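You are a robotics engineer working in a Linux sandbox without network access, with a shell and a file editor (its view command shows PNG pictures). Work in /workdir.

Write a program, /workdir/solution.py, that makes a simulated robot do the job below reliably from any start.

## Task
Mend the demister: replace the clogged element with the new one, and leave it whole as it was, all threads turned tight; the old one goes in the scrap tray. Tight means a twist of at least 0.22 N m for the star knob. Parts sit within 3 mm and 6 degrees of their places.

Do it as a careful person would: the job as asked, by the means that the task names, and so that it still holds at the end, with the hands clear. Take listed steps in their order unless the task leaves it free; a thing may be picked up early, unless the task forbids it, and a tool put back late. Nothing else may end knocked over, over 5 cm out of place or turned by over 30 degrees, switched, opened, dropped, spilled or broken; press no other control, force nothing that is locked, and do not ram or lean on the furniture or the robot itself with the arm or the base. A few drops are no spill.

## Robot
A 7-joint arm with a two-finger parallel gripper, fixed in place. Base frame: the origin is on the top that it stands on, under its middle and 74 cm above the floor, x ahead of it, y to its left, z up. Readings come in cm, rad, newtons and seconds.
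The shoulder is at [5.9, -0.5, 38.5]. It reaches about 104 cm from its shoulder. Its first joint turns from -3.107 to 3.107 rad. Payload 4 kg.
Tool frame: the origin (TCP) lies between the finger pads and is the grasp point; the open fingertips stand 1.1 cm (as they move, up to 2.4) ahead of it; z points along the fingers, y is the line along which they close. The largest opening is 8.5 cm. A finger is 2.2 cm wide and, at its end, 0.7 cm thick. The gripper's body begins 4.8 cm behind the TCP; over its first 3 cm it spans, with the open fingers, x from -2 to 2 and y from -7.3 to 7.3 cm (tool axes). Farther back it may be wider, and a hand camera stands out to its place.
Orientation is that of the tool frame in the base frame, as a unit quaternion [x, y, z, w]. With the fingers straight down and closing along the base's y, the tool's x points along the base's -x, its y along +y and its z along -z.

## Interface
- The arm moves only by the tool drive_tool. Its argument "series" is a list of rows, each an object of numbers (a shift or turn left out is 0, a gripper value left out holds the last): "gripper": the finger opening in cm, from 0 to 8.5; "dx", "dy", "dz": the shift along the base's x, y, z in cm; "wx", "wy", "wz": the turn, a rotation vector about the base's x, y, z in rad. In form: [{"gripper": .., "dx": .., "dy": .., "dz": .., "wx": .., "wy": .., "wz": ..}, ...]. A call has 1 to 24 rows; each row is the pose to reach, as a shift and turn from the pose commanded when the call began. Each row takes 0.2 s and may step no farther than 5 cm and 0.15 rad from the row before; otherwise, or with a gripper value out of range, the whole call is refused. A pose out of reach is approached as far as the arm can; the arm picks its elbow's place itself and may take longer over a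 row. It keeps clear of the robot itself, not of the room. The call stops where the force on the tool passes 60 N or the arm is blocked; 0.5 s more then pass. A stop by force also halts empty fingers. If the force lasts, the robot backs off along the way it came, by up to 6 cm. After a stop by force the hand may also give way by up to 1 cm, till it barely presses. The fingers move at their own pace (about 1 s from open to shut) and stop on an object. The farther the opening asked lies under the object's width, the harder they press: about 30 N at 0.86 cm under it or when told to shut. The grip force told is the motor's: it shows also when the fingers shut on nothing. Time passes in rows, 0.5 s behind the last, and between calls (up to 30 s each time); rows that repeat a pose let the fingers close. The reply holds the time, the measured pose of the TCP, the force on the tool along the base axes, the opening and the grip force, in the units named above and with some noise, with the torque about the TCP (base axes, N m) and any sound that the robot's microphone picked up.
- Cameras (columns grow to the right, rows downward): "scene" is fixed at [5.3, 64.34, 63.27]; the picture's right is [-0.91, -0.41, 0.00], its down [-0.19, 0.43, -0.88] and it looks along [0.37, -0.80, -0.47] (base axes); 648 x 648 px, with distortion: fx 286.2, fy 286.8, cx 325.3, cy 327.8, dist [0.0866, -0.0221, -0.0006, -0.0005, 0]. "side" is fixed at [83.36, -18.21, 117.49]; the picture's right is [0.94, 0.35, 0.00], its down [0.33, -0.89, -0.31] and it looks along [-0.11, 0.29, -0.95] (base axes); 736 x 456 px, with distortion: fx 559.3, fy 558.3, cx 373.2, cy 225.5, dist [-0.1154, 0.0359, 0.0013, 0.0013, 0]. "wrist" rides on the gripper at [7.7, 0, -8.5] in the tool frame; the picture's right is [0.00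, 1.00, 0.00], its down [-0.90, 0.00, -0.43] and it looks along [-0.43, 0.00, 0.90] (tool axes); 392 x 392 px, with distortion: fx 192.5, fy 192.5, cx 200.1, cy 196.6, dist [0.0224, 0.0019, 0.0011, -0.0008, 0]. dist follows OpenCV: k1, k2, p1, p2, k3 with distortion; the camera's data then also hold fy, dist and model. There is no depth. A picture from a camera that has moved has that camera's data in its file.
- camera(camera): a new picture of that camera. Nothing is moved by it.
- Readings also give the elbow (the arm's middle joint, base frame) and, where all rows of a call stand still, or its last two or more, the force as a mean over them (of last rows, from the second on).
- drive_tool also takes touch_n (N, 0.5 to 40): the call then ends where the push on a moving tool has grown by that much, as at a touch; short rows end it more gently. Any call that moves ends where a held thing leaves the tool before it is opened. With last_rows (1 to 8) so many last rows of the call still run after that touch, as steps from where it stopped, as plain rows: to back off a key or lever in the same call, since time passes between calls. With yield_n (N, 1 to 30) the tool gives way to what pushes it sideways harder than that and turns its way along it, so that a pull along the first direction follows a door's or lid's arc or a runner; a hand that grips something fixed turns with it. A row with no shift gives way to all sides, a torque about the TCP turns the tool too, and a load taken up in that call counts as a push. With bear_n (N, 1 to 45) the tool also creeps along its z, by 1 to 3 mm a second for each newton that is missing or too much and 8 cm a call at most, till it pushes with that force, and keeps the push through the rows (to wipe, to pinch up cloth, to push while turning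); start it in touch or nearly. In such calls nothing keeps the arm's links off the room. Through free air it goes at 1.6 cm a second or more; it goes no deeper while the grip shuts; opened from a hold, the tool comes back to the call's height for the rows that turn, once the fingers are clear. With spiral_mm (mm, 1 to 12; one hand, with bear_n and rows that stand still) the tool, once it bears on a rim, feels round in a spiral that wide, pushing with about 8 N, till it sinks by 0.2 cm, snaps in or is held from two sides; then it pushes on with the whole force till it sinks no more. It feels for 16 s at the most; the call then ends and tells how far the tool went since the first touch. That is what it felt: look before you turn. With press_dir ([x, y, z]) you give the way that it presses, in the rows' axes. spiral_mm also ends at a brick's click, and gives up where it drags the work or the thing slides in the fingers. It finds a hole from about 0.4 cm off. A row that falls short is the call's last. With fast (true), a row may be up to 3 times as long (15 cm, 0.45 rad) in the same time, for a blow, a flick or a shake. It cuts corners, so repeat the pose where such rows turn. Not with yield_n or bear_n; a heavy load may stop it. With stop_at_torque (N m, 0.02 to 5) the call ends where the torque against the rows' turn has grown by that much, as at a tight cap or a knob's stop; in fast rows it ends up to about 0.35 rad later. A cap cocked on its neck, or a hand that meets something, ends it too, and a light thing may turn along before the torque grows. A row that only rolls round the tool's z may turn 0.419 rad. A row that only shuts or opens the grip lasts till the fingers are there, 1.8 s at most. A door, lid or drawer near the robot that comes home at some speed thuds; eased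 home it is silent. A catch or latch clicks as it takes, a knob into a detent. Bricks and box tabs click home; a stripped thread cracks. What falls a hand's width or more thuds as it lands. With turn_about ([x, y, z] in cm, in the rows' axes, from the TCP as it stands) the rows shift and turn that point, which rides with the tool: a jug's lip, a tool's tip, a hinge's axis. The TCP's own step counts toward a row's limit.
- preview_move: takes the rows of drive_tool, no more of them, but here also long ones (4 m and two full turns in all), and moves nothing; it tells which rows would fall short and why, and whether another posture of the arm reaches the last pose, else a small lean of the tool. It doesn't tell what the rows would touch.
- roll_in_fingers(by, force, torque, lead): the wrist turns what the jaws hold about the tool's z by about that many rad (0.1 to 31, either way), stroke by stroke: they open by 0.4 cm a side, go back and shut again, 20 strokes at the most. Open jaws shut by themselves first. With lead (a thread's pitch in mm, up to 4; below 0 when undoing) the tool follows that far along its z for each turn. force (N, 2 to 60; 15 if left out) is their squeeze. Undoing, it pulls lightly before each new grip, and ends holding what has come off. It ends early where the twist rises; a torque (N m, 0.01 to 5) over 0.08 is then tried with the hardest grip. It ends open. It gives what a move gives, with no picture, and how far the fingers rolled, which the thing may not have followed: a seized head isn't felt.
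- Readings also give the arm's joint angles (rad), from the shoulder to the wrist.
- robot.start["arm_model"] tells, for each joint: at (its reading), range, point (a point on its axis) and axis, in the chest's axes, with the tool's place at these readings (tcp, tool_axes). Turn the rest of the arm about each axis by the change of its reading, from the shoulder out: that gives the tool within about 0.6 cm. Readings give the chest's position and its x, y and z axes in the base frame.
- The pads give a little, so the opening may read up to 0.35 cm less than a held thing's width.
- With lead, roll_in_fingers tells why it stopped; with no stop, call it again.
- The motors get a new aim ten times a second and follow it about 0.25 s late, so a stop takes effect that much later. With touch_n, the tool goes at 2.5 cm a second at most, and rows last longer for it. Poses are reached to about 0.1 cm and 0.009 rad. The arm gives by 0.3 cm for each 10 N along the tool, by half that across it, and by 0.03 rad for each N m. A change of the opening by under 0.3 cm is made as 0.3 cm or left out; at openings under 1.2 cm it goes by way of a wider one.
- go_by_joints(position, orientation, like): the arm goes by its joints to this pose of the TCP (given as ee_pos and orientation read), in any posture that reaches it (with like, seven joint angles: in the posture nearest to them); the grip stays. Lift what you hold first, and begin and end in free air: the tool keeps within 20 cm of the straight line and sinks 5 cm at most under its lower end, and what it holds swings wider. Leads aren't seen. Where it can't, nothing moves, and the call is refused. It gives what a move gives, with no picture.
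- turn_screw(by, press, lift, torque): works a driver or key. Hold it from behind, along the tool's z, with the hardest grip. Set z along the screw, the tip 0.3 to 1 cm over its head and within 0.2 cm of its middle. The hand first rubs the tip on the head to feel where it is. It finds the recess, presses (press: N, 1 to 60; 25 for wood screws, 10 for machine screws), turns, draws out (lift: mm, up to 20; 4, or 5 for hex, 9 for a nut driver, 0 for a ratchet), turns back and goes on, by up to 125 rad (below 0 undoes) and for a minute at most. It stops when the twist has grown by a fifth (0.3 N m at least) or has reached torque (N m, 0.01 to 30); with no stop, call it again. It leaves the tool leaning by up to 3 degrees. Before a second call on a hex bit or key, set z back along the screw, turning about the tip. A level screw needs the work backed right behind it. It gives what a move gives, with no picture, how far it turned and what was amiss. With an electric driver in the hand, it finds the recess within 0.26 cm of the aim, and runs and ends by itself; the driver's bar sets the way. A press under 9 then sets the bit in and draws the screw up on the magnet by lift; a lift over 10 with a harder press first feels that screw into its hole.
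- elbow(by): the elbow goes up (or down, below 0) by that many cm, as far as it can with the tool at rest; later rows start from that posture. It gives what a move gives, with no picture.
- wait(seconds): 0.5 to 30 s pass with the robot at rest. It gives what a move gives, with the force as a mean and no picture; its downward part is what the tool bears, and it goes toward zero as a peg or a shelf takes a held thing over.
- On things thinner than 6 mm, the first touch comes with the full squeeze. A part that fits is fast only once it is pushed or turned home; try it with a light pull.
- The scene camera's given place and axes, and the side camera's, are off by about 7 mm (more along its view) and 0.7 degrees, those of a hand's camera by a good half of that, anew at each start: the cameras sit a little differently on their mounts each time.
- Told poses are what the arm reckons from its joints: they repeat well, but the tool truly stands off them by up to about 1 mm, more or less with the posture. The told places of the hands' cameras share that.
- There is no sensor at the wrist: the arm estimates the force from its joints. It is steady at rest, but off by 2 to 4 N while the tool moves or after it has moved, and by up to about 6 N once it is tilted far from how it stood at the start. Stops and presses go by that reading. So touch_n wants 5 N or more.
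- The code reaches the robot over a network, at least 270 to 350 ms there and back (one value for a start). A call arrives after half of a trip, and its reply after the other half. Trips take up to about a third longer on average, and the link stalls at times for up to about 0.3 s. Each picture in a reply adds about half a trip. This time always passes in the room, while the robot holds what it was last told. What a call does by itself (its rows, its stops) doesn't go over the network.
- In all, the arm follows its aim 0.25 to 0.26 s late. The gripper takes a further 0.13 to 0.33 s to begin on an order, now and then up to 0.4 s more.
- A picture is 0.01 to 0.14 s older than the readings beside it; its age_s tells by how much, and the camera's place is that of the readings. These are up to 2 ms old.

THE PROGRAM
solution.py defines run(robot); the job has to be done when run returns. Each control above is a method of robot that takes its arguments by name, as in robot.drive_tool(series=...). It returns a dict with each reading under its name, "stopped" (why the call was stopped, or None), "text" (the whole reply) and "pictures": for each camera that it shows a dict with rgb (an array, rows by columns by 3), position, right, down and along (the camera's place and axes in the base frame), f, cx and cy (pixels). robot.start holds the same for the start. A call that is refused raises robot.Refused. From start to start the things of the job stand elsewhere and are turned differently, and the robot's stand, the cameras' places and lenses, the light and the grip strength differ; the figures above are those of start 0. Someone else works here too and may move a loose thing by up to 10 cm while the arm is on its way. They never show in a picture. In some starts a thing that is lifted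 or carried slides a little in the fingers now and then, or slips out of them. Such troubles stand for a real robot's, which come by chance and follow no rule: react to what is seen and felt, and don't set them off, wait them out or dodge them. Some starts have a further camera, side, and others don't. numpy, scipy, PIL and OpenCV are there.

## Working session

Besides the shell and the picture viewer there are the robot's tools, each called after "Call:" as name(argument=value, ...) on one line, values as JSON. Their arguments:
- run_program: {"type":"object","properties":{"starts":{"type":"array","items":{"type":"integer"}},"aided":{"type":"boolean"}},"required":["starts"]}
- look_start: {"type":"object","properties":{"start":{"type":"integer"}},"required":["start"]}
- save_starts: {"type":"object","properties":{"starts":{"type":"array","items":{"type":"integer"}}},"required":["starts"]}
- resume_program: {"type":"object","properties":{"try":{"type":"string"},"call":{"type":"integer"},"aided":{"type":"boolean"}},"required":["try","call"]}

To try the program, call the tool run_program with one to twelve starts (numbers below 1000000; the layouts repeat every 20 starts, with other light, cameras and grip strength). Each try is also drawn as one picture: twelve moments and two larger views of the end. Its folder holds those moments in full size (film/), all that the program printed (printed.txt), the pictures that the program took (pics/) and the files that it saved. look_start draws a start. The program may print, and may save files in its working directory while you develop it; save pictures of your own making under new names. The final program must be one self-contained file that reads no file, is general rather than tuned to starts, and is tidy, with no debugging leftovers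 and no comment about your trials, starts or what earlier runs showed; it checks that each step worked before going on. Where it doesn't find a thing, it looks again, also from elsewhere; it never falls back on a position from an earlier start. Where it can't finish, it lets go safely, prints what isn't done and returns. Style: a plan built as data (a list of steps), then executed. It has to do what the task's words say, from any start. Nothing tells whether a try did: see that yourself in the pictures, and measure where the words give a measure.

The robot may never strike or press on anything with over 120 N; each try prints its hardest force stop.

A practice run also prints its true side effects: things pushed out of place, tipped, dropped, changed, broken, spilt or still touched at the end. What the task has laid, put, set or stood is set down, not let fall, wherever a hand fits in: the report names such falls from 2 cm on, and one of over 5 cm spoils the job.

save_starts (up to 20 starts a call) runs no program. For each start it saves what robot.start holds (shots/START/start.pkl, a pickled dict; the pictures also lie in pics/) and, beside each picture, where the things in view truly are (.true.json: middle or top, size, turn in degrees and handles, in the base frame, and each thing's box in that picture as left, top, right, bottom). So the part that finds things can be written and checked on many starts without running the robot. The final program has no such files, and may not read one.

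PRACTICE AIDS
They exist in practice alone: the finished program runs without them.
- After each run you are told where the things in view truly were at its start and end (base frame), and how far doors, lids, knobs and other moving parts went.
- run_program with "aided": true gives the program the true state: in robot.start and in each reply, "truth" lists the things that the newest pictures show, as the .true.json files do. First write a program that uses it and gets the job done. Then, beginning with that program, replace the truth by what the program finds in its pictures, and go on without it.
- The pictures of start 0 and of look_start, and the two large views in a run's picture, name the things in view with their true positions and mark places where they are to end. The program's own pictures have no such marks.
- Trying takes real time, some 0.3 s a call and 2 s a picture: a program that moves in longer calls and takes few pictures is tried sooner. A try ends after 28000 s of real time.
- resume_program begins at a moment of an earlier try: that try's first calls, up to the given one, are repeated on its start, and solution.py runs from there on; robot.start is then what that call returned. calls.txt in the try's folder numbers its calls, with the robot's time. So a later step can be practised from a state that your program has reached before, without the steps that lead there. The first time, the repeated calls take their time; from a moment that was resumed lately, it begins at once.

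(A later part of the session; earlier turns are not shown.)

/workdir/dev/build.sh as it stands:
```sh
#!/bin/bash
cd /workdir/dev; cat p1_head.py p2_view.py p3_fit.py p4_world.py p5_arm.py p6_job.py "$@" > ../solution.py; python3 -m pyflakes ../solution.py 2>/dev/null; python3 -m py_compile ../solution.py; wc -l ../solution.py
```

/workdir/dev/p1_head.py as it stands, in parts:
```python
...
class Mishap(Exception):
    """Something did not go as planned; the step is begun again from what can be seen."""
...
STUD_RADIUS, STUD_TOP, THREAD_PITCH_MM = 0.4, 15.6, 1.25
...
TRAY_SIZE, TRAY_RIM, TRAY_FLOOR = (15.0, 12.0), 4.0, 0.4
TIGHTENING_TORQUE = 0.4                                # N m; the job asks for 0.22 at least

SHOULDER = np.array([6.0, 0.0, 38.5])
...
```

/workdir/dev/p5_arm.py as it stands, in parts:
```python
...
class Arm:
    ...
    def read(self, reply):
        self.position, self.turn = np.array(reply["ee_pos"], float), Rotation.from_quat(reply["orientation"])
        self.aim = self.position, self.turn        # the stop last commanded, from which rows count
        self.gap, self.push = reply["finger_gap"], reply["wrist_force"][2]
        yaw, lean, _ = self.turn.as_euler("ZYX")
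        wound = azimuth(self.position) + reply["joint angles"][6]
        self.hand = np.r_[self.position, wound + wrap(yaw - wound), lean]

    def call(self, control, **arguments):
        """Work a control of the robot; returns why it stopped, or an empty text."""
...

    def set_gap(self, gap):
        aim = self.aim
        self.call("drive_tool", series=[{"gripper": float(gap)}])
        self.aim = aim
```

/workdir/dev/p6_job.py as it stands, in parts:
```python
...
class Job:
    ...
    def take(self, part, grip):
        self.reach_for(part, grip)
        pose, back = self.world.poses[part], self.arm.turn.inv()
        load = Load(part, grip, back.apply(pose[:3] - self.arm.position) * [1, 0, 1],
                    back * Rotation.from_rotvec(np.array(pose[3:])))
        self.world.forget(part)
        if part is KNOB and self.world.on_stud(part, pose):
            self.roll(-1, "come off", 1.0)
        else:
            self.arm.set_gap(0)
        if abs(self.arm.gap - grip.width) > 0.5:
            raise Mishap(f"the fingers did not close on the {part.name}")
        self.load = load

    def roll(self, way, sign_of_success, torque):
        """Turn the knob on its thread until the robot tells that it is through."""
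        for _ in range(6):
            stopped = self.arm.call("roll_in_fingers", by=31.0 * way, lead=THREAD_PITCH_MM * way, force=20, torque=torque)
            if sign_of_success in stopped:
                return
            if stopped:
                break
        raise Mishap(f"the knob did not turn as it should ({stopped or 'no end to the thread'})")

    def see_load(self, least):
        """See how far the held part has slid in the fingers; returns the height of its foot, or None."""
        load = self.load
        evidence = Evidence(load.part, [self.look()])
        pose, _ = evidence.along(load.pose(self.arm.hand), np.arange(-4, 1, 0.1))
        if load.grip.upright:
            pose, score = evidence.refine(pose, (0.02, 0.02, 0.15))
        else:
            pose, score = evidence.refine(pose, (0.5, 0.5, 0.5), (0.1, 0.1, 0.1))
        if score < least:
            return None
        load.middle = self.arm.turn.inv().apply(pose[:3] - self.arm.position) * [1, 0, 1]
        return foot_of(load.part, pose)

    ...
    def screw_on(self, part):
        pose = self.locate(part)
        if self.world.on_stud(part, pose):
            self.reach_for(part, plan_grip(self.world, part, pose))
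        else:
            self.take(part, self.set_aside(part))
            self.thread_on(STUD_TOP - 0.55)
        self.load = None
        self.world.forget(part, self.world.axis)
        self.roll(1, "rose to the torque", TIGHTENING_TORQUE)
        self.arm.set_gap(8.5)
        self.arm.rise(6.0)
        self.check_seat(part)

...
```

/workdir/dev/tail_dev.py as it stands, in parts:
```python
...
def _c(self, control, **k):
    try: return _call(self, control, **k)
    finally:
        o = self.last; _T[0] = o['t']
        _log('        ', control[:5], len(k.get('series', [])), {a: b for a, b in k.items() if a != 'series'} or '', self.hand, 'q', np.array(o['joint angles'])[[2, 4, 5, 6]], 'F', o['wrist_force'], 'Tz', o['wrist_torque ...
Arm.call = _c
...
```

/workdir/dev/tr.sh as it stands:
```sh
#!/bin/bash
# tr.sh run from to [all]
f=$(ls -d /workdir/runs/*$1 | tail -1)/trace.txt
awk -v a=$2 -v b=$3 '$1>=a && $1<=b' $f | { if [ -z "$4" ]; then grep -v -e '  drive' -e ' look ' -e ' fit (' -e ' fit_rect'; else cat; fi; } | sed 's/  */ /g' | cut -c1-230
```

```bash
cd /workdir/dev; ./tr.sh 011_start29 420 600 | cut -c1-190; grep -h "drive" ../runs/011_start29/trace.txt | sed -n '60,75p' | sed 's/  */ /g' | cut -c1-150
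```

```text
 434.8 confirm new element -> [64.59 29.68 3.09] t0 [0.1s]
 437.7 take new element Grip([64.52 29.7 6.54 -0.73 0. ] tw-1.20 w4.6 fl0.00 True) -> None [0.2s]
 437.7 best_hand ([39.96 29.01]) (0.00) 4.60 -> [39.84 29.08 11.01 -0.49 0. ] [0.0s]
 440.2 !! thread_on 4.60 -> it slipped out of the fingers
 440.2 ## fit the new element: it slipped out of the fingers
 444.1 wait 0 {'seconds': 3} [58.16 29.06 17.05 -0.69 0. ] q [-0.02 0.02 1.01 -1.21] F [0.8, 1.4, -1.0] Tz -0.08 gap 0.0 
 455.8 fits new element ( ) [58.17 29.06] -> (([63.08 30.75 3.04] t0 1.12) ([62.95 30.68 2.2 ] t90 0.43) ([62.95 30.66 2.21] t90 0.42)) [0.9s]
 455.8 locate new element -> [63.08 30.75 3.04] t0 [0.9s]
 455.8 locate new element -> [63.08 30.75 3.04] t0 [0.0s]
 455.8 plan_grip new element [63.08 30.75 3.04] t0 -> Grip([63.08 30.75 6.49 -1.61 0. ] tw-2.10 w4.6 fl0.00 True) [0.4s]
 466.0 confirm new element -> [63.12 30.75 3.04] t0 [0.1s]
 479.8 !! confirm new element -> the new element is not where it was
 479.8 !! take new element Grip([63.08 30.75 6.49 -1.61 0. ] tw-2.10 w4.6 fl0.00 True) -> the new element is not where it was
 479.8 ## fit the new element: the new element is not where it was
 496.5 fits new element ( ) [63.12 30.75] -> (([67.29 21.81 3. ] t0 1.06) ([70.76 39.84 2.22] t90 0.48) ([67.27 22.08 2.51] t90 0.44)) [0.9s]
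 496.5 locate new element -> [67.29 21.81 3. ] t0 [0.9s]
 496.5 locate new element -> [67.29 21.81 3. ] t0 [0.0s]
 496.5 plan_grip new element [67.29 21.81 3. ] t0 -> Grip([67.29 21.81 6.45 0.34 0. ] tw0.00 w4.6 fl0.00 True) [0.4s]
 501.6 confirm new element -> [67.29 21.88 3. ] t0 [0.1s]
 506.6 confirm new element -> [67.28 21.88 3. ] t0 [0.1s]
 509.3 take new element Grip([67.29 21.81 6.45 0.34 0. ] tw0.00 w4.6 fl0.00 True) -> None [0.2s]
 509.3 best_hand ([39.96 29.01]) (0.00) 4.60 -> [39.98 29.02 11.05 0.41 0. ] [0.0s]
 516.3 see_load 0.40 -> 18.65 [0.1s]
 528.5 see_load 0.20 -> 4.55 [0.1s]
 528.5 thread_on 4.60 -> None [0.1s]
 538.8 check_seat new element -> None [0.1s]
 538.8 ## done: fit the new element
 538.8 locate baffle disc -> [24.87 32.94 0.8 ] t0 [0.0s]
 538.8 locate baffle disc -> [24.87 32.94 0.8 ] t0 [0.0s]
 538.8 plan_grip baffle disc [24.87 32.94 0.8 ] t0 -> Grip([24.87 32.94 2.85 1.95 0. ] tw0.90 w2.1 fl0.00 True) [0.2s]
 545.8 confirm baffle disc -> [24.93 32.94 0.8 ] t0 [0.1s]
 550.6 confirm baffle disc -> [24.91 32.96 0.8 ] t0 [0.1s]
 553.0 take baffle disc Grip([24.87 32.94 2.85 1.95 0. ] tw0.90 w2.1 fl0.00 True) -> None [0.2s]
 553.0 best_hand ([39.96 29.01]) (0.00) 10.60 -> [39.92 28.99 13.47 0.41 0. ] [0.0s]
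 560.2 see_load 0.40 -> 18.61 [0.1s]
 569.0 see_load 0.20 -> 10.63 [0.1s]
 569.0 thread_on 10.60 -> None [0.1s]
 578.6 check_seat baffle disc -> None [0.1s]
 578.6 ## done: refit the baffle disc
 578.6 locate hood -> [55.96 17.04 4.85] t0 [0.0s]
 578.6 locate hood -> [55.96 17.04 4.85] t0 [0.0s]
 578.6 plan_grip hood [55.96 17.04 4.85] t0 -> Grip([55.96 17.04 6.7 0.33 0. ] tw0.00 w5.9 fl0.00 True) [0.4s]
 583.8 confirm hood -> [55.95 17.04 4.85] t0 [0.1s]
 590.4 confirm hood -> [55.93 17.04 4.85] t0 [0.1s]
 593.4 take hood Grip([55.96 17.04 6.7 0.33 0. ] tw0.00 w5.9 fl0.00 True) -> None [0.3s]
 593.4 best_hand ([39.96 29.01]) (0.00) 4.60 -> [39.92 28.99 11.3 0.41 0. ] [0.0s]
 598.6 see_load 0.40 -> 18.59 [0.1s]
 409.5 drive 6 [ 2.22 33.85 26.01 1.68 -0. ] q [-0.71 0.32 0.83 -0.33] F [2.2, -0.6, 0.2] Tz 0.07 gap 7.2 
 416.2 drive 24 [60.08 33.24 32.03 -0.57 0. ] q [-0.03 0.02 1.48 -1.13] F [0.4, -0.2, -1.5] Tz 0.01 gap 7.2 
 417.8 drive 4 [64.45 29.7 28.28 -0.73 -0. ] q [ 0. -0. 1.45 -1.2 ] F [1.3, 1.4, -0.8] Tz -0.03 gap 7.2 
 419.8 drive 3 [64.46 29.7 28.3 -0.73 -0. ] q [ 0. -0. 1.45 -1.2 ] F [1.2, 1.4, -0.8] Tz -0.04 gap 7.2 
 425.2 drive 23 {'touch_n': 6.0} [64.51 29.74 20.22 -0.73 -0. ] q [-0.03 0.03 1.25 -1.21] F [-0.3, 0.3, -0.1] Tz 0.03 gap 7.2 
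 430.6 drive 23 {'touch_n': 6.0} [64.49 29.77 12.26 -0.73 -0. ] q [-0.02 0.02 1.1 -1.21] F [0.0, 1.2, 1.8] Tz 0.06 gap 7.2 
 434.8 drive 17 {'touch_n': 6.0} [64.49 29.79 6.5 -0.73 -0. ] q [-0.02 0.02 1. -1.21] F [0.2, 2.3, 0.4] Tz -0.07 gap 7.2 
 437.7 drive 1 [64.53 29.78 6.58 -0.73 -0. ] q [-0.02 0.02 1. -1.21] F [0.3, 2.2, 0.5] Tz -0.07 gap 4.56 
 440.2 drive 24 [58.17 29.06 17.08 -0.69 -0. ] q [-0.02 0.02 1.01 -1.21] F [0.3, 0.7, -0.7] Tz -0.08 gap 1.88 stopped in row 9: the held thing left th
 446.1 drive 1 [58.16 29.06 17.04 -0.69 0. ] q [-0.02 0.02 1.01 -1.21] F [0.7, 1.4, -1.1] Tz -0.08 gap 7.0 
 447.9 drive 5 [58.16 29.04 22.08 -0.69 0. ] q [-0.02 0.01 1.12 -1.21] F [-0.7, 0.0, -1.1] Tz 0.0 gap 7.0 
 449.5 drive 1 [58.15 29.04 22.05 -0.69 0. ] q [-0.02 0.01 1.12 -1.21] F [-0.7, 0.0, -1.1] Tz 0.0 gap 8.52 
 452.7 drive 12 [61.24 22.8 22.01 0.39 -0. ] q [-0.27 0.23 1.14 -0.14] F [0.1, 2.1, -0.9] Tz -0.09 gap 8.52 
 455.8 drive 9 [54.42 34.98 31.58 0.62 -0. ] q [-0.35 0.25 1.38 -0.15] F [0.6, -0.1, 0.0] Tz 0.27 gap 8.52 
 459.0 drive 1 [54.42 34.96 31.59 0.62 -0. ] q [-0.35 0.25 1.38 -0.15] F [0.5, -0.1, 0.1] Tz 0.25 gap 7.2 
 464.6 drive 24 [63.09 30.77 26.63 -1.6 0. ] q [ 0.14 -0.11 1.38 -2.04] F [0.7, 0.8, -1.5] Tz 0.0 gap 7.2 
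```

View /workdir/runs/011_start29/film.png

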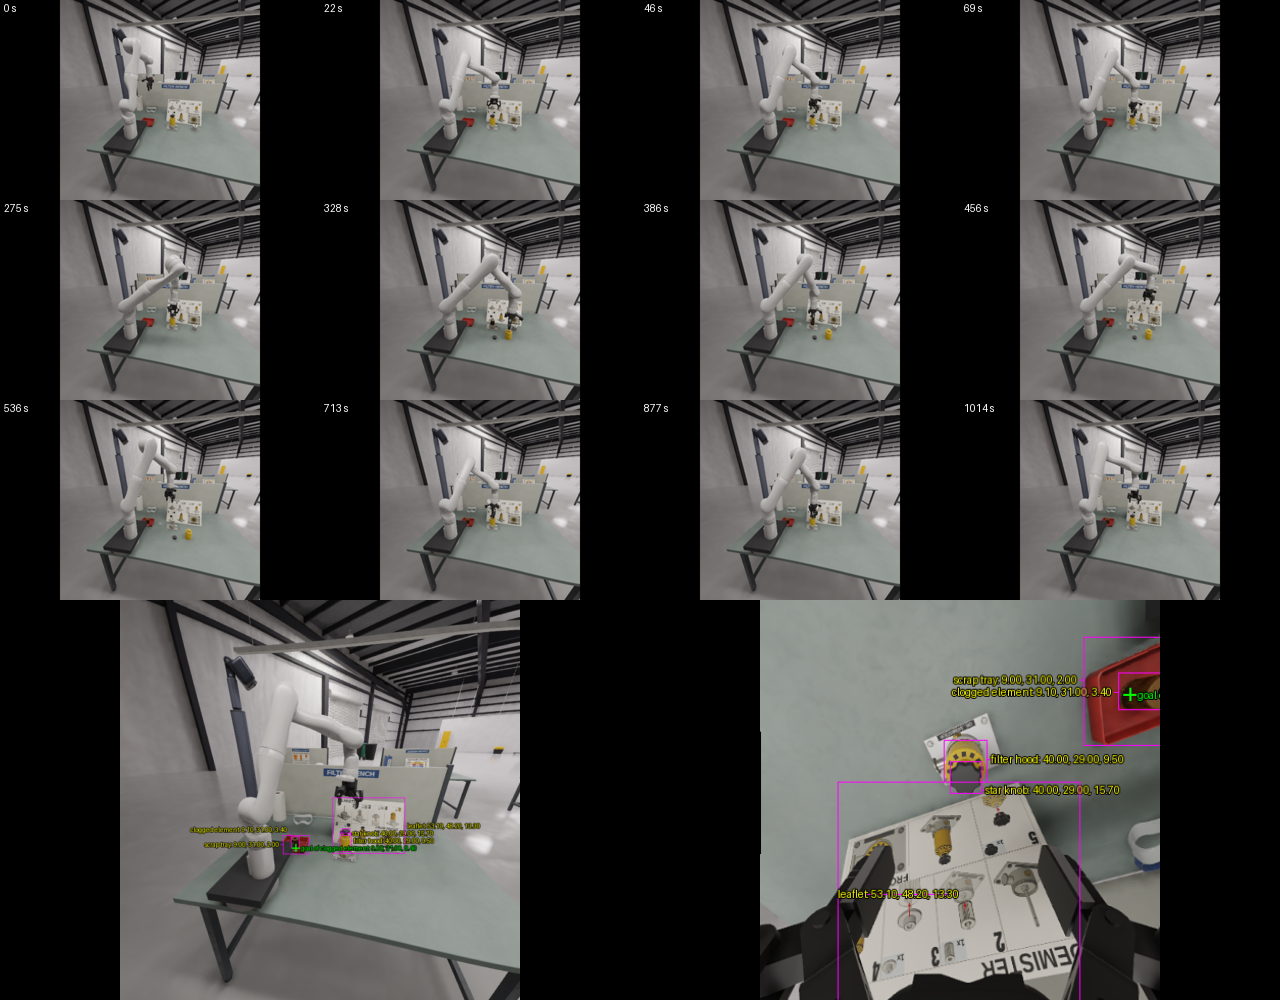

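```bash
cd /workdir/dev; python3 - <<'EOF'
def rep(a,b):
    global s
    assert s.count(a)==1,(a,s.count(a))
    s=s.replace(a,b)
s=open('p6_job.py').read()
old=s[s.index("    def roll(self, way"):s.index("    def see_load(")]
rep(old,'''    def unscrew(self):
        """Turn the knob off its thread, and keep hold of it."""
        for _ in range(6):
            stopped = self.arm.roll(-1, UNDOING_TORQUE)
            if "come off" in stopped:
                return
            if stopped:
                break
        raise Mishap(f"the knob does not come off ({stopped or 'no end to the thread'})")

    def tighten(self):
        """Turn the knob on until a further try meets the full torque and hardly moves it."""
        for torque in TIGHTENING_TORQUES:
            stopped = self.arm.roll(1, torque)
            if "rose to the torque" in stopped and abs(self.arm.rolled) < 0.5:
                return
            if stopped and "rose to the torque" not in stopped and "too hard" not in stopped:
                break
        raise Mishap(f"the knob does not come tight ({stopped or 'it keeps turning'})")

''')
rep('self.roll(-1, "come off", 1.0)','self.unscrew()')
rep('self.roll(1, "rose to the torque", TIGHTENING_TORQUE)','self.tighten()')
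open('p6_job.py','w').write(s)
s=open('p1_head.py').read()
rep("TIGHTENING_TORQUE = 0.4                                # N m; the job asks for 0.22 at least\n",
"UNDOING_TORQUE = 1.0                                   # N m\nTIGHTENING_TORQUES = (0.4,) * 6 + (0.32,) * 2          # the last for pads that slip; tight is 0.22 N m\n")
open('p1_head.py','w').write(s)
s=open('p5_arm.py').read()
rep('''        self.gap, self.push = reply["finger_gap"], reply["wrist_force"][2]
''','''        self.gap, self.push = reply["finger_gap"], reply["wrist_force"][2]
        self.rolled = reply.get("fingers rolled", np.nan)
''')
rep('''    def set_gap(self, gap):''','''    def roll(self, way, torque):
        """One spell of turning the knob on (way 1) or off (way -1); returns why it stopped."""
        return self.call("roll_in_fingers", by=31.0 * way, lead=THREAD_PITCH_MM * way, force=20, torque=torque)

    def set_gap(self, gap):''')
open('p5_arm.py','w').write(s)
s=open('tail_dev.py').read()
rep("'gap', self.gap,","'gap', self.gap, 'G', o['grasp_force'], o.get('fingers rolled', ''),")
open('tail_dev.py','w').write(s)
EOF
./build.sh tail_dev.py; rm -f ../runs/009*/v*.pkl
```

```text
1446 ../solution.py
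```

Call:
run_program(starts=[22,25,26,28,30,31,32,33,34,35,36,39])

```text
start 22: the program ran to its end; ended at 805 s after 199 calls; force stops 0; side effects: none; picture: runs/012_start22/film.png
truly, at the start (base frame, cm): element middle [77.4, 10.0, 3.0], turned 1.0 degrees; filter hood middle [60.0, 24.0, 9.5], turned 0.0 degrees; star knob middle [60.0, 24.0, 15.7], turned 0.0 degrees; scrap tray top [29.0, 26.0, 0.4], turned 0.0 degrees
truly, at the end (base frame, cm): element middle [60.0, 24.0, 7.6], turned 14.0 degrees; filter hood middle [60.0, 24.0, 9.5], turned -5.0 degrees; star knob middle [60.0, 24.0, 15.7], turned -156.0 degrees; clogged element middle [29.1, 26.1, 3.4], turned 25.0 degrees; scrap tray top [29.0, 26.0, 0.4], turned 0.0 degrees; scrap tray middle [29.0, 26.0, 2.0], turned 0.0 degrees; safety goggles middle [24.0, 61.0, 3.7], turned 12.0 degrees; kitchen roll middle [3.0, 61.0, 11.5], turned 0.0 degrees
402 fit the new element: the new element is not where it was
505 refit the hood: it slipped out of the fingers
805 done: take the hand clear

start 25: the program ran to its end; ended at 1013 s after 270 calls; force stops 0; side effects: none; picture: runs/012_start25/film.png
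truly, at the start (base frame, cm): element middle [77.7, 25.6, 3.0], turned -81.0 degrees; filter hood middle [55.0, 24.0, 9.5], turned 0.0 degrees; star knob middle [55.0, 24.0, 15.7], turned 0.0 degrees; scrap tray top [24.0, 26.0, 0.4], turned 0.0 degrees
truly, at the end (base frame, cm): element middle [55.1, 24.0, 7.6], turned -94.0 degrees; filter hood middle [55.1, 24.0, 9.5], turned -15.0 degrees; star knob middle [55.0, 24.0, 15.7], turned -178.0 degrees; clogged element middle [24.0, 26.0, 3.4], turned 26.0 degrees; scrap tray top [24.0, 26.0, 0.4], turned 0.0 degrees; scrap tray middle [24.0, 26.0, 2.0], turned 0.0 degrees; safety goggles middle [19.0, 61.0, 3.7], turned 12.0 degrees; kitchen roll middle [-2.0, 61.0, 11.5], turned 0.0 degrees
320 lift off the hood: it slipped out of the fingers
391 lift off the baffle disc: it slipped out of the fingers
480 fit the new element: it slipped out of the fingers
613 refit the baffle disc: it slipped out of the fingers
1012 done: take the hand clear

start 26: the program ran to its end; ended at 871 s after 206 calls; force stops 0; side effects: none; picture: runs/012_start26/film.png
truly, at the start (base frame, cm): element middle [75.8, 17.7, 3.0], turned 112.0 degrees; filter hood middle [60.0, 29.0, 9.5], turned 0.0 degrees; star knob middle [60.0, 29.0, 15.7], turned 0.0 degrees; scrap tray top [29.0, 31.0, 0.4], turned 0.0 degrees
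truly, at the end (base frame, cm): element middle [60.1, 29.0, 7.6], turned 109.0 degrees; filter hood middle [60.0, 29.1, 9.5], turned 0.0 degrees; star knob middle [60.0, 29.0, 15.7], turned -168.0 degrees; clogged element middle [29.0, 31.0, 3.4], turned 25.0 degrees; scrap tray top [29.0, 31.0, 0.4], turned 0.0 degrees; scrap tray middle [29.0, 31.0, 2.0], turned 0.0 degrees; safety goggles middle [24.0, 66.0, 3.7], turned 12.0 degrees; kitchen roll middle [3.0, 66.0, 11.5], turned 0.0 degrees
494 refit the baffle disc: the baffle disc is not where it was
871 done: take the hand clear

start 28: the program ran to its end; ended at 765 s after 176 calls; force stops 0; side effects: none; picture: runs/012_start28/film.png
truly, at the start (base frame, cm): element middle [62.0, 33.6, 3.0], turned 114.0 degrees; filter hood middle [50.0, 29.0, 9.5], turned 0.0 degrees; star knob middle [50.0, 29.0, 15.7], turned 0.0 degrees; scrap tray top [19.0, 31.0, 0.4], turned 0.0 degrees
truly, at the end (base frame, cm): element middle [50.0, 29.0, 7.6], turned 117.0 degrees; filter hood middle [50.0, 29.0, 9.5], turned 0.0 degrees; star knob middle [50.0, 29.0, 15.7], turned -145.0 degrees; clogged element middle [19.0, 31.1, 3.4], turned 39.0 degrees; scrap tray top [19.0, 31.0, 0.4], turned 0.0 degrees; scrap tray middle [19.0, 31.0, 2.0], turned 0.0 degrees; safety goggles middle [14.0, 66.0, 3.7], turned 12.0 degrees; kitchen roll middle [-7.0, 66.0, 11.5], turned 0.0 degrees
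765 done: take the hand clear

start 30: the program ran to its end; ended at 784 s after 176 calls; force stops 0; side effects: none; picture: runs/012_start30/film.png
truly, at the start (base frame, cm): element middle [65.5, 3.5, 3.0], turned 176.0 degrees; filter hood middle [60.0, 24.0, 9.5], turned 0.0 degrees; star knob middle [60.0, 24.0, 15.7], turned 0.0 degrees; scrap tray top [29.0, 26.0, 0.4], turned 0.0 degrees
truly, at the end (base frame, cm): element middle [60.0, 24.0, 7.6], turned -152.0 degrees; filter hood middle [60.1, 24.0, 9.5], turned -3.0 degrees; star knob middle [60.0, 24.0, 15.7], turned -15.0 degrees; clogged element middle [29.1, 26.0, 3.4], turned 24.0 degrees; scrap tray top [29.0, 26.0, 0.4], turned 0.0 degrees; scrap tray middle [29.0, 26.0, 2.0], turned 0.0 degrees; safety goggles middle [24.0, 61.0, 3.7], turned 12.0 degrees; kitchen roll middle [3.0, 61.0, 11.5], turned 0.0 degrees
784 done: take the hand clear

start 31: the program ran to its end; ended at 810 s after 196 calls; force stops 0; side effects: none; picture: runs/012_start31/film.png
truly, at the start (base frame, cm): element middle [-1.0, -77.3, 3.0], turned 59.0 degrees; filter hood middle [19.0, -60.0, 9.5], turned -90.0 degrees; star knob middle [19.0, -60.0, 15.7], turned -90.0 degrees; scrap tray top [21.0, -29.0, 0.4], turned -90.0 degrees
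truly, at the end (base frame, cm): element middle [19.0, -60.0, 7.6], turned 36.0 degrees; filter hood middle [19.0, -60.0, 9.5], turned -90.0 degrees; star knob middle [19.0, -60.0, 15.7], turned 127.0 degrees; clogged element middle [21.0, -29.0, 3.4], turned -75.0 degrees; scrap tray top [21.0, -29.0, 0.4], turned -90.0 degrees; scrap tray middle [21.0, -29.0, 2.0], turned -90.0 degrees; safety goggles middle [56.0, -24.0, 3.7], turned -78.0 degrees; kitchen roll middle [56.0, -3.0, 11.5], turned -90.0 degrees
810 done: take the hand clear

start 32: the program ran to its end; ended at 791 s after 178 calls; force stops 0; side effects: none; picture: runs/012_start32/film.png
truly, at the start (base frame, cm): element middle [46.1, 15.8, 3.0], turned -153.0 degrees; filter hood middle [55.0, 24.0, 9.5], turned 0.0 degrees; star knob middle [55.0, 24.0, 15.7], turned 0.0 degrees; scrap tray top [24.0, 26.0, 0.4], turned 0.0 degrees; scrap tray middle [24.0, 26.0, 2.0], turned 0.0 degrees
truly, at the end (base frame, cm): element middle [55.0, 24.0, 7.6], turned -149.0 degrees; filter hood middle [55.0, 24.0, 9.5], turned -15.0 degrees; star knob middle [55.0, 24.0, 15.7], turned -167.0 degrees; clogged element middle [24.0, 26.0, 3.4], turned 28.0 degrees; scrap tray top [24.0, 26.0, 0.4], turned 0.0 degrees; scrap tray middle [24.0, 26.0, 2.0], turned 0.0 degrees; safety goggles middle [19.0, 61.0, 3.7], turned 12.0 degrees; kitchen roll middle [-2.0, 61.0, 11.5], turned 0.0 degrees
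791 done: take the hand clear

start 33: the program ran to its end; ended at 756 s after 173 calls; force stops 0; side effects: none; picture: runs/012_start33/film.png
truly, at the start (base frame, cm): element middle [72.7, 13.5, 3.0], turned -115.0 degrees; filter hood middle [60.0, 24.0, 9.5], turned 0.0 degrees; star knob middle [60.0, 24.0, 15.7], turned 0.0 degrees; scrap tray top [29.0, 26.0, 0.4], turned 0.0 degrees; scrap tray middle [29.0, 26.0, 2.0], turned 0.0 degrees
truly, at the end (base frame, cm): element middle [60.0, 23.9, 7.6], turned -102.0 degrees; filter hood middle [59.9, 24.0, 9.5], turned 0.0 degrees; star knob middle [60.0, 24.0, 15.7], turned -166.0 degrees; clogged element middle [29.1, 26.1, 3.4], turned 24.0 degrees; scrap tray top [29.0, 26.0, 0.4], turned 0.0 degrees; scrap tray middle [29.0, 26.0, 2.0], turned 0.0 degrees; safety goggles middle [24.0, 61.0, 3.7], turned 12.0 degrees; kitchen roll middle [3.0, 61.0, 11.5], turned 0.0 degrees
756 done: take the hand clear

start 34: the program ran to its end; ended at 820 s after 202 calls; force stops 0; side effects: none; picture: runs/012_start34/film.png
truly, at the start (base frame, cm): element middle [70.1, 34.8, 3.0], turned 56.0 degrees; filter hood middle [55.0, 29.0, 9.5], turned 0.0 degrees; star knob middle [55.0, 29.0, 15.7], turned 0.0 degrees; scrap tray top [24.0, 31.0, 0.4], turned 0.0 degrees
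truly, at the end (base frame, cm): element middle [55.1, 29.0, 7.6], turned 109.0 degrees; filter hood middle [55.0, 29.0, 9.5], turned 17.0 degrees; star knob middle [55.0, 29.0, 15.7], turned -161.0 degrees; clogged element middle [24.0, 31.1, 3.4], turned 29.0 degrees; scrap tray top [24.0, 31.0, 0.4], turned 0.0 degrees; scrap tray middle [24.0, 31.0, 2.0], turned 0.0 degrees; safety goggles middle [19.0, 66.0, 3.7], turned 12.0 degrees; kitchen roll middle [-2.0, 66.0, 11.5], turned 0.0 degrees
482 refit the baffle disc: the baffle disc is not where it was
820 done: take the hand clear

start 35: the program ran to its end; ended at 797 s after 187 calls; force stops 0; side effects: none; picture: runs/012_start35/film.png
truly, at the start (base frame, cm): element middle [52.8, 39.0, 3.0], turned 92.0 degrees; filter hood middle [55.0, 24.0, 9.5], turned 0.0 degrees; star knob middle [55.0, 24.0, 15.7], turned 0.0 degrees; scrap tray top [24.0, 26.0, 0.4], turned 0.0 degrees; kitchen roll middle [-2.0, 61.0, 11.5], turned 0.0 degrees; safety goggles middle [19.0, 61.0, 3.7], turned 12.0 degrees; scrap tray middle [24.0, 26.0, 2.0], turned 0.0 degrees
truly, at the end (base frame, cm): element middle [55.0, 23.9, 7.6], turned 87.0 degrees; filter hood middle [55.0, 23.9, 9.5], turned 3.0 degrees; star knob middle [55.0, 24.0, 15.7], turned -174.0 degrees; clogged element middle [24.0, 26.1, 3.4], turned 29.0 degrees; scrap tray top [24.0, 26.0, 0.4], turned 0.0 degrees; scrap tray middle [24.0, 26.0, 2.0], turned 0.0 degrees; safety goggles middle [19.0, 61.0, 3.7], turned 12.0 degrees; kitchen roll middle [-2.0, 61.0, 11.5], turned 0.0 degrees
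498 refit the hood: the hood is not where it was
797 done: take the hand clear

start 36: the program ran to its end; ended at 804 s after 200 calls; force stops 0; side effects: none; picture: runs/012_start36/film.png
truly, at the start (base frame, cm): element middle [68.1, 28.6, 3.0], turned -36.0 degrees; filter hood middle [55.0, 29.0, 9.5], turned 0.0 degrees; star knob middle [55.0, 29.0, 15.7], turned 0.0 degrees; scrap tray top [24.0, 31.0, 0.4], turned 0.0 degrees; scrap tray middle [24.0, 31.0, 2.0], turned 0.0 degrees
truly, at the end (base frame, cm): element middle [55.1, 29.0, 7.6], turned -13.0 degrees; filter hood middle [55.0, 29.1, 9.5], turned 34.0 degrees; star knob middle [55.0, 29.0, 15.7], turned -160.0 degrees; clogged element middle [24.0, 31.0, 3.4], turned 30.0 degrees; scrap tray top [24.0, 31.0, 0.4], turned 0.0 degrees; scrap tray middle [24.0, 31.0, 2.0], turned 0.0 degrees; safety goggles middle [19.0, 66.0, 3.7], turned 12.0 degrees; kitchen roll middle [-2.0, 66.0, 11.5], turned 0.0 degrees
336 lift off the baffle disc: it slipped out of the fingers
468 refit the baffle disc: the baffle disc is not where it was
804 done: take the hand clear

start 39: the program ran to its end; ended at 763 s after 175 calls; force stops 0; side effects: none; picture: runs/012_start39/film.png
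truly, at the start (base frame, cm): element middle [34.5, 39.0, 3.0], turned -164.0 degrees; filter hood middle [24.0, 35.0, 9.5], turned -90.0 degrees; star knob middle [24.0, 35.0, 15.7], turned -90.0 degrees; scrap tray top [26.0, 66.0, 0.4], turned -90.0 degrees; leaflet middle [51.5, 11.5, 13.3], turned -81.0 degrees
truly, at the end (base frame, cm): element middle [24.0, 34.9, 7.6], turned -154.0 degrees; filter hood middle [24.0, 35.1, 9.5], turned -90.0 degrees; star knob middle [24.0, 35.0, 15.7], turned 124.0 degrees; clogged element middle [26.0, 66.0, 3.4], turned -79.0 degrees; scrap tray top [26.0, 66.0, 0.4], turned -90.0 degrees; scrap tray middle [26.0, 66.0, 2.0], turned -90.0 degrees
763 done: take the hand clear
```

```bash
cd /workdir/runs; for r in 012_*; do echo "== $r G=$(grep -o 'G [0-9.]*' $r/trace.txt | cut -c3- | sort -n | tail -1) spirals=$(grep -c spiral_mm $r/trace.txt) rolls: $(grep "roll_.*'by': 31" $r/trace.txt | sed 's/.* G [0-9.]* //' | cut -c1-16 | tr '\n' '|')"; grep -B1 -E "check_seat|see_load" $r/trace.txt | grep -v -e '^--' | sed 's/  */ /g' | paste - - | sed -E 's/.*fit \(\[[^]]*\] t([0-9]+) ([-0-9.]*)\).*(see_load [0-9.]+ -> ([0-9.None]+)|check_seat).*/\2:\4/' | tr '\n' ' '; echo; grep -E "calibrate" $r/trace.txt | sed 's/  */ /g' | cut -c1-100; done
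```

```text
== 012_start22 G=32.1 spirals=0 rolls: 15.882  |12.566  |8.744 the twist |0.017 the twist |
0.74:18.50 0.46:4.56 0.57: 0.65:18.65 0.31:10.16 0.61: 0.80:18.61 0.81:4.82 0.86: 0.90:18.56 0.86:14.98 0.78: 
 46.6 calibrate ( ) [59.97 24.01] -> ([-0.18 0.28 -0.08] t0 [59.96 23.96]) [0.3s]
== 012_start25 G=42.2 spirals=0 rolls: 15.708  |12.566  |9.634 the twist |0.017 the twist |
0.78:18.55 0.39:4.60 0.56: 0.63:18.57 0.38:10.66 0.64: 0.85:18.58 0.87:4.62 0.84: 0.83:18.57 0.82:15.02 0.82: 
 47.0 calibrate ( ) [54.89 24.01] -> ([-0.14 0.1 -0.21] t0 [54.92 24.04]) [0.3s]
== 012_start26 G=41.4 spirals=0 rolls: 15.882  |12.392  |9.425 the twist |0.175 the twist |
0.76:18.52 0.38:4.55 0.56: 0.95:20.22 0.56:10.61 0.64: 0.85:18.58 0.85:4.58 0.73: 0.89:20.55 0.81:15.01 0.79: 
 47.8 calibrate ( ) [60.04 29.12] -> ([-0.1 -0.18 0.66] t0 [60.02 29.07]) [0.3s]
== 012_start28 G=31.3 spirals=0 rolls: 16.057  |12.566  |8.744 the twist |0.262 the twist |
0.80:18.45 0.44:4.57 0.64: 0.68:18.48 0.38:10.55 0.68: 0.86:18.59 0.88:4.64 0.90: 0.91:18.53 0.88:15.04 0.82: 
 46.5 calibrate ( ) [49.89 29.01] -> ([ 0.54 -0.01 -0.09] t0 [49.96 29.02]) [0.3s]
== 012_start30 G=43.2 spirals=0 rolls: 16.057  |12.566  |8.744 the twist |0.0 the twist at|
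0.79:17.56 0.42:4.60 0.62: 0.74:18.43 0.51:10.47 0.69: 0.85:18.54 0.83:4.57 0.89: 0.92:18.55 0.89:15.01 0.78: 
 47.3 calibrate ( ) [60.15 24.17] -> ([-0.37 0.2 0.87] t0 [60.04 24.1 ]) [0.3s]
== 012_start31 G=32.2 spirals=0 rolls: 15.882  |12.566  |8.744 the twist |0.017 the twist |
 418.7 fit ([-10.73 -61.73 3.02] t1 1.06)	 418.7 see_load 0.76 -> -0.01 [0.1s] 0.72:18.60 0.33:4.62 0.61: 0.62:18.62 0.40:10.68 0.62: 0.85:18.63 0.88:4.66 0.84: 0.88:18.58 0.88:15.08 0.86: 
 46.1 calibrate ( ) [ 18.94 -59.96] -> ([-0.14 -0.1 -0.17] t0 [ 18.96 -60.01]) [0.4s]
== 012_start32 G=33.4 spirals=1 rolls: 16.057  |12.566  |8.744 the twist |0.017 the twist |
0.83:18.53 0.48:4.62 0.56: 0.71:18.56 0.45:10.47 0.63: 0.91:18.58 0.85:4.89 0.85:4.56 0.89: 0.90:18.50 0.85:15.02 0.80: 
 48.3 calibrate ( ) [54.94 24.02] -> ([-0.26 0.16 -0.86] t0 [55.01 24.02]) [0.3s]
== 012_start33 G=29.3 spirals=0 rolls: 15.882  |12.566  |8.762 the twist |0.0 the twist at|
0.71:18.53 0.36:4.65 0.58: 0.70:18.57 0.40:10.54 0.65: 0.85:18.60 0.85:4.66 0.86: 0.89:18.52 0.84:15.02 0.78: 
 46.7 calibrate ( ) [59.93 23.42] -> ([-0.03 0.6 0.52] t0 [59.96 24. ]) [0.3s]
== 012_start34 G=43.4 spirals=0 rolls: 15.882  |12.566  |8.762 the twist |0.017 the twist |
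0.74:18.51 0.49:4.59 0.57: 0.69:18.44 0.39:10.66 0.64: 0.89:18.53 0.90:4.58 0.86: 0.91:18.57 0.86:15.02 0.79: 
 46.8 calibrate ( ) [55.09 28.91] -> ([0.13 0.27 0.64] t1 [55.05 28.91]) [0.3s]
== 012_start35 G=44.3 spirals=1 rolls: 16.057  |12.392  |8.866 the twist |0.0 the twist at|
0.78:18.56 0.42:4.67 0.60: 0.66:18.43 0.70:15.23 0.37:10.69 0.64: 0.83:18.47 0.81:4.63 0.87: 0.85:18.60 0.83:15.08 0.80: 
 47.7 calibrate ( ) [54.71 24.33] -> ([ 0.06 -0.42 -0.16] t0 [54.92 23.99]) [0.3s]
== 012_start36 G=39.0 spirals=0 rolls: 15.882  |12.566  |8.744 the twist |0.017 the twist |
0.76:18.63 0.52:4.59 0.64: 0.75:18.59 0.51:10.66 0.69: 0.95:18.61 0.91:4.68 0.92: 0.98:18.55 0.89:15.04 0.86: 
 47.0 calibrate ( ) [55.07 29.01] -> ([-0.05 -0.07 0.44] t1 [55.02 29.06]) [0.3s]
== 012_start39 G=33.3 spirals=0 rolls: 16.232  |12.566  |8.744 the twist |0.017 the twist |
0.96:18.61 0.35:4.65 0.63: 1.01:18.49 0.65:10.50 0.84: 0.83:18.59 0.79:4.59 0.94: 0.75:18.01 0.70:15.09 0.80: 
 46.9 calibrate ( ) [23.83 35.08] -> ([0.44 0.05 0.64] t0 [23.99 34.98]) [0.3s]
```

```bash
cd /workdir/runs; for r in 012_*; do echo "== $r"; grep -E " fits | ## [^d]" $r/trace.txt | sed -E 's/  */ /g; s/\( \)//; s/\[[0-9.]+s\]//' | cut -c1-170; done
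```

```text
== 012_start22
 16.1 fits new element  -> (([77.36 9.91 2.91] t0 0.79) ([64.08 26.2 2.74] t90 0.62) ([64.07 26.2 2.74] t90 0.61)) 
 46.6 fits new element  -> (([77.3 9.93 3. ] t0 1.04) ([64.08 25.97 2.51] t90 0.73) ([64.08 25.96 2.5 ] t90 0.72)) 
 56.4 fits new element  [77.3 9.93] -> (([77.36 9.99 3.11] t0 1.00) ([77.35 9.98 3.12] t0 1.00) ([54.77 51.71 2.3 ] t90 0.54)) 
 402.2 ## fit the new element: the new element is not where it was
 412.0 fits new element  [77.36 9.99] -> (([70.65 8.72 3.02] t0 1.02) ([65.05 22.01 2.77] t90 0.62) ([65.04 21.97 2.8 ] t90 0.60)) 
 505.3 ## refit the hood: it slipped out of the fingers
 519.3 fits hood  [48.31 15.47] -> (([46.69 14.97 4.91] t0 0.93) ([46.69 14.97 4.9 ] t0 0.93) ([46.85 15.12 4.76] t180 0.59)) 
 802.0 fits clogged element  [29.02 26.02] -> (([29.04 26. 3.44] t0 0.95) ([29.04 26. 3.44] t0 0.95) ([28.24 25.71 2.98] t90 0.42)) 
== 012_start25
 16.2 fits new element  -> (([77.6 25.6 2.91] t0 1.01) ([59.04 26.06 2.5 ] t90 0.68) ([59.04 26.07 2.55] t90 0.68)) 
 47.0 fits new element  -> (([77.63 25.67 2.99] t0 1.02) ([59.02 26. 2.5 ] t90 0.73) ([59.02 26.02 2.52] t90 0.72)) 
 57.6 fits new element  [77.63 25.67] -> (([77.65 25.69 3.06] t0 1.01) ([77.65 25.68 3.05] t0 1.01) ([59.86 26.27 2.89] t90 0.48)) 
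 320.1 ## lift off the hood: it slipped out of the fingers
 336.3 fits hood  [55.01 23.99] -> (([55.02 24.1 9.51] t0 0.85) ([53.79 24.07 3.49] t90 0.22) ([55. 24.86 5.45] t0 0.21)) 
 391.0 ## lift off the baffle disc: it slipped out of the fingers
 407.8 fits baffle disc  [40.78 23.86] -> (([42.08 23.95 0.9 ] t0 1.15) ([42.08 23.93 0.88] t0 1.14) ([42.15 24.06 0.7 ] t180 1.00)) 
 480.3 ## fit the new element: it slipped out of the fingers
 496.2 fits new element  [77.62 25.76] -> (([78.53 26.53 3.01] t0 1.02) ([78.54 26.52 3.03] t0 1.02) ([78.22 27.1 2.52] t90 0.44)) 
 553.0 fits new element  [40.96 35.99] -> (([40.94 36.02 3.03] t0 1.07) ([40.95 36.04 3.07] t0 1.07) ([50.23 26.13 2.92] t90 0.46)) 
 613.4 ## refit the baffle disc: it slipped out of the fingers
 626.8 fits baffle disc  [49.65 22.25] -> (([47.61 11.63 0.87] t180 1.24) ([47.46 11.36 1.57] t0 1.03) ([47.43 11.35 1.34] t133 1.02)) 
 632.8 fits baffle disc  [47.61 11.63] -> (([47.6 11.63 0.85] t180 1.26) ([47.6 11.63 0.86] t180 1.26) ([47.29 11.35 1.31] t133 0.95)) 
 674.8 fits baffle disc  [43.05 9.99] -> (([42.91 11.03 0.93] t0 1.12) ([42.91 11.04 0.89] t0 1.11) ([43.04 11.09 0.7 ] t180 0.93)) 
1009.4 fits clogged element  [23.99 26.02] -> (([23.99 26. 3.39] t0 0.94) ([23.99 25.99 3.39] t0 0.94) ([23.1 25.81 3.17] t90 0.45)) 
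== 012_start26
 17.6 fits new element  -> (([76.09 17.67 3.22] t0 0.85) ([56.04 31.02 2.71] t90 0.56) ([56. 31.01 2.7 ] t90 0.54)) 
 47.8 fits new element  -> (([76. 17.85 2.94] t0 1.08) ([56.01 31. 2.47] t90 0.57) ([55.98 30.96 2.43] t90 0.55)) 
 57.3 fits new element  [76. 17.85] -> (([75.91 17.73 3.06] t0 1.03) ([75.91 17.73 3.06] t0 1.03) ([63.65 31.29 2.64] t90 0.49)) 
 445.4 fits new element  [69.01 2.97] -> (([69.01 2.97 3. ] t0 1.09) ([69.01 2.97 3. ] t0 1.09) ([55.79 40.53 2.21] t90 0.53)) 
 493.8 ## refit the baffle disc: the baffle disc is not where it was
 506.7 fits baffle disc  [44.94 33.04] -> (([47.22 40.92 0.81] t0 1.18) ([47.22 40.95 0.7 ] t180 0.97) ([47.46 40.52 1.31] t133 0.71)) 
 867.9 fits clogged element  [29.02 31.05] -> (([29.02 31.06 3.36] t0 1.01) ([29.02 31.06 3.38] t0 0.97) ([29.07 30.86 2.47] t90 0.40)) 
== 012_start28
 15.9 fits new element  -> (([62.21 33.52 3.07] t0 0.64) ([54.26 31.21 2.67] t90 0.56) ([53.65 31.17 2.62] t90 0.55)) 
 46.5 fits new element  -> (([61.98 33.51 3.02] t0 1.10) ([45.85 30.95 2.53] t90 0.63) ([45.87 30.88 2.5 ] t90 0.62)) 
 55.9 fits new element  [61.98 33.51] -> (([61.92 33.61 3.06] t0 1.06) ([61.92 33.61 3.06] t0 1.06) ([53.53 31.8 2.44] t90 0.58)) 
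 762.3 fits clogged element  [18.99 30.99] -> (([18.95 30.99 3.41] t0 1.00) ([18.95 31. 3.4 ] t0 1.00) ([18.23 30.47 3.06] t90 0.46)) 
== 012_start30
 16.5 fits new element  -> (([65.92 3.2 2.9 ] t0 0.81) ([64.54 26.5 2.59] t90 0.60) ([64.5 26.5 2.59] t90 0.59)) 
 47.3 fits new element  -> (([65.79 3.84 3.15] t0 1.03) ([64.16 26.11 2.5 ] t90 0.73) ([64.16 26.08 2.5 ] t90 0.73)) 
 57.0 fits new element  [65.79 3.84] -> (([65.6 3.62 3.06] t0 1.05) ([65.6 3.62 3.06] t0 1.05) ([56.95 21.79 2.88] t90 0.56)) 
 780.6 fits clogged element  [29.02 26.08] -> (([29.08 26.03 3.34] t0 0.95) ([29.09 26.03 3.35] t0 0.95) ([29.17 25.86 2.46] t90 0.40)) 
== 012_start31
 15.8 fits new element  -> (([ -1.01 -77.35 2.91] t0 1.01) ([ 20.88 -64.15 2.76] t90 0.66) ([ 41.3 -64.05 2.22] t90 0.66)) 
 46.1 fits new element  -> (([ -1.04 -77.36 2.96] t0 1.01) ([ 20.9 -64.14 2.67] t90 0.68) ([ 41.33 -64.04 2.23] t90 0.67)) 
 55.7 fits new element  [ -1.04 -77.36] -> (([ -1.04 -77.35 3.03] t0 1.04) ([ -1.03 -77.35 3.01] t0 1.03) ([ 16.99 -64.89 3.11] t90 0.59)) 
 431.1 fits new element  [-10.79 -61.66] -> (([-10.8 -61.68 2.98] t0 1.10) ([-10.8 -61.68 2.97] t0 1.10) ([ 15.26 -63.54 2.74] t90 0.47)) 
 806.9 fits clogged element  [ 21.01 -29.04] -> (([ 20.96 -29.05 3.42] t0 0.98) ([ 20.95 -29.06 3.43] t0 0.98) ([ 21.05 -28.27 3.05] t90 0.42)) 
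== 012_start32
 17.1 fits new element  -> (([46.38 15.92 3.2 ] t0 1.06) ([58.99 25.87 2.72] t90 0.76) ([58.98 25.88 2.67] t90 0.76)) 
 48.3 fits new element  -> (([46.16 15.77 2.97] t0 1.04) ([59.17 26.1 2.55] t90 0.71) ([59.2 26.09 2.57] t90 0.70)) 
 58.1 fits new element  [46.16 15.77] -> (([46.16 15.86 3.05] t0 1.12) ([46.17 15.86 2.99] t0 1.12) ([50.98 25.86 2.58] t90 0.61)) 
 788.1 fits clogged element  [23.96 25.99] -> (([23.99 26. 3.37] t0 1.00) ([23.99 26. 3.36] t0 0.99) ([23.13 25.78 3.14] t90 0.48)) 
== 012_start33
 16.2 fits new element  -> (([73.58 13.15 2.98] t0 0.55) ([73.32 13.7 2.21] t90 0.46) ([73.42 13.65 2.23] t90 0.45)) 
 46.7 fits new element  -> (([72.6 13.66 3.15] t0 0.98) ([64.07 25.89 2.66] t90 0.69) ([64.03 25.9 2.68] t90 0.68)) 
 55.9 fits new element  [72.6 13.66] -> (([72.57 13.58 3.06] t0 0.97) ([72.57 13.58 3.07] t0 0.97) ([75.38 41.12 2.34] t90 0.54)) 
 752.7 fits clogged element  [29.05 26.09] -> (([29.06 26.1 3.46] t0 0.94) ([29.05 26.1 3.47] t0 0.94) ([29.15 25.95 2.58] t90 0.40)) 
== 012_start34
 16.5 fits new element  -> (([70.41 34.52 2.97] t0 0.89) ([59.13 30.8 2.61] t90 0.62) ([59. 30.87 2.58] t90 0.62)) 
 46.8 fits new element  -> (([70.24 34.44 3.02] t0 1.04) ([59.22 30.71 2.43] t90 0.71) ([59.25 30.7 2.45] t90 0.71)) 
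 56.5 fits new element  [70.24 34.44] -> (([70.13 34.82 3.03] t0 1.04) ([70.13 34.81 3.02] t0 1.04) ([58.67 26.81 2.71] t90 0.51)) 
 436.6 fits new element  [67.03 15.03] -> (([67.1 14.83 3.02] t0 1.04) ([67.1 14.83 3.02] t0 1.03) ([60.05 26.99 2.81] t90 0.47)) 
 482.5 ## refit the baffle disc: the baffle disc is not where it was
 493.3 fits baffle disc  [41.88 14.87] -> (([33.63 17.7 0.87] t0 1.05) ([33.96 17.8 0.7 ] t180 0.78) ([33.8 17.78 1.31] t133 0.70)) 
 816.9 fits clogged element  [24.07 30.97] -> (([24.1 30.96 3.38] t0 0.92) ([24.1 30.95 3.37] t0 0.92) ([23.38 30.47 2.98] t90 0.42)) 
== 012_start35
 17.4 fits new element  -> (([52.76 38.38 4.95] t2 0.84) ([58.17 26.5 2.98] t90 0.62) ([58.09 26.47 2.81] t90 0.61)) 
 47.7 fits new element  -> (([52.62 39.03 2.95] t0 0.99) ([59.23 26.03 2.43] t90 0.65) ([59.24 26.03 2.46] t90 0.64)) 
 56.9 fits new element  [52.62 39.03] -> (([52.72 39.02 3.11] t0 1.06) ([52.73 39.02 3.11] t0 1.06) ([-2.55 58.18 2.27] t90 0.72)) 
 498.4 ## refit the hood: the hood is not where it was
 507.9 fits hood  [68. 10.08] -> (([63.51 6.46 4.93] t0 0.91) ([63.51 6.46 4.93] t0 0.91) ([63.67 6.6 4.76] t180 0.64)) 
 793.9 fits clogged element  [23.93 25.95] -> (([24.01 26.02 3.43] t0 0.90) ([24. 26.02 3.43] t0 0.90) ([23.14 25.79 3.15] t90 0.46)) 
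== 012_start36
 16.6 fits new element  -> (([68.79 28.86 2.98] t0 0.60) ([59.25 31.16 2.84] t90 0.59) ([59.25 31.16 2.81] t90 0.57)) 
 47.0 fits new element  -> (([68.12 28.73 3. ] t0 1.08) ([59.12 31.11 2.57] t90 0.76) ([59.1 31.08 2.53] t90 0.75)) 
 56.7 fits new element  [68.12 28.73] -> (([68.15 28.63 3.03] t0 1.08) ([68.15 28.63 3.02] t0 1.08) ([59.79 27. 2.78] t90 0.54)) 
 335.5 ## lift off the baffle disc: it slipped out of the fingers
 349.4 fits baffle disc  [54.91 28.83] -> (([54.98 29.02 11.48] t1 0.92) ([58.82 51.91 1.32] t133 0.62) ([58.8 50.92 1.38] t133 0.62)) 
 468.3 ## refit the baffle disc: the baffle disc is not where it was
 478.8 fits baffle disc  [41.98 14.92] -> (([42.34 23.63 0.86] t0 1.19) ([42.4 23.61 0.7 ] t180 0.95) ([42.09 23.22 1.32] t133 0.68)) 
 800.9 fits clogged element  [23.95 30.96] -> (([23.95 30.98 3.35] t0 1.00) ([23.95 30.98 3.35] t0 1.00) ([24.01 30.02 2.93] t90 0.40)) 
== 012_start39
 16.9 fits new element  -> (([35.41 38.88 3.18] t0 0.55) ([26.16 30.82 2.84] t90 0.42) ([35.27 38.89 2.23] t90 0.42)) 
 46.9 fits new element  -> (([34.58 38.92 2.91] t0 1.13) ([26.01 30.75 2.59] t90 0.69) ([26.02 30.75 2.61] t90 0.67)) 
 56.3 fits new element  [34.58 38.92] -> (([34.54 39.04 3.06] t0 1.12) ([34.56 39.04 3.06] t0 1.12) ([26.16 39.37 2.66] t90 0.70)) 
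 760.2 fits clogged element  [26.01 65.9 ] -> (([26.02 65.98 3.37] t0 0.99) ([26.02 65.98 3.38] t0 0.99) ([26.71 66.22 2.81] t90 0.41)) 
```

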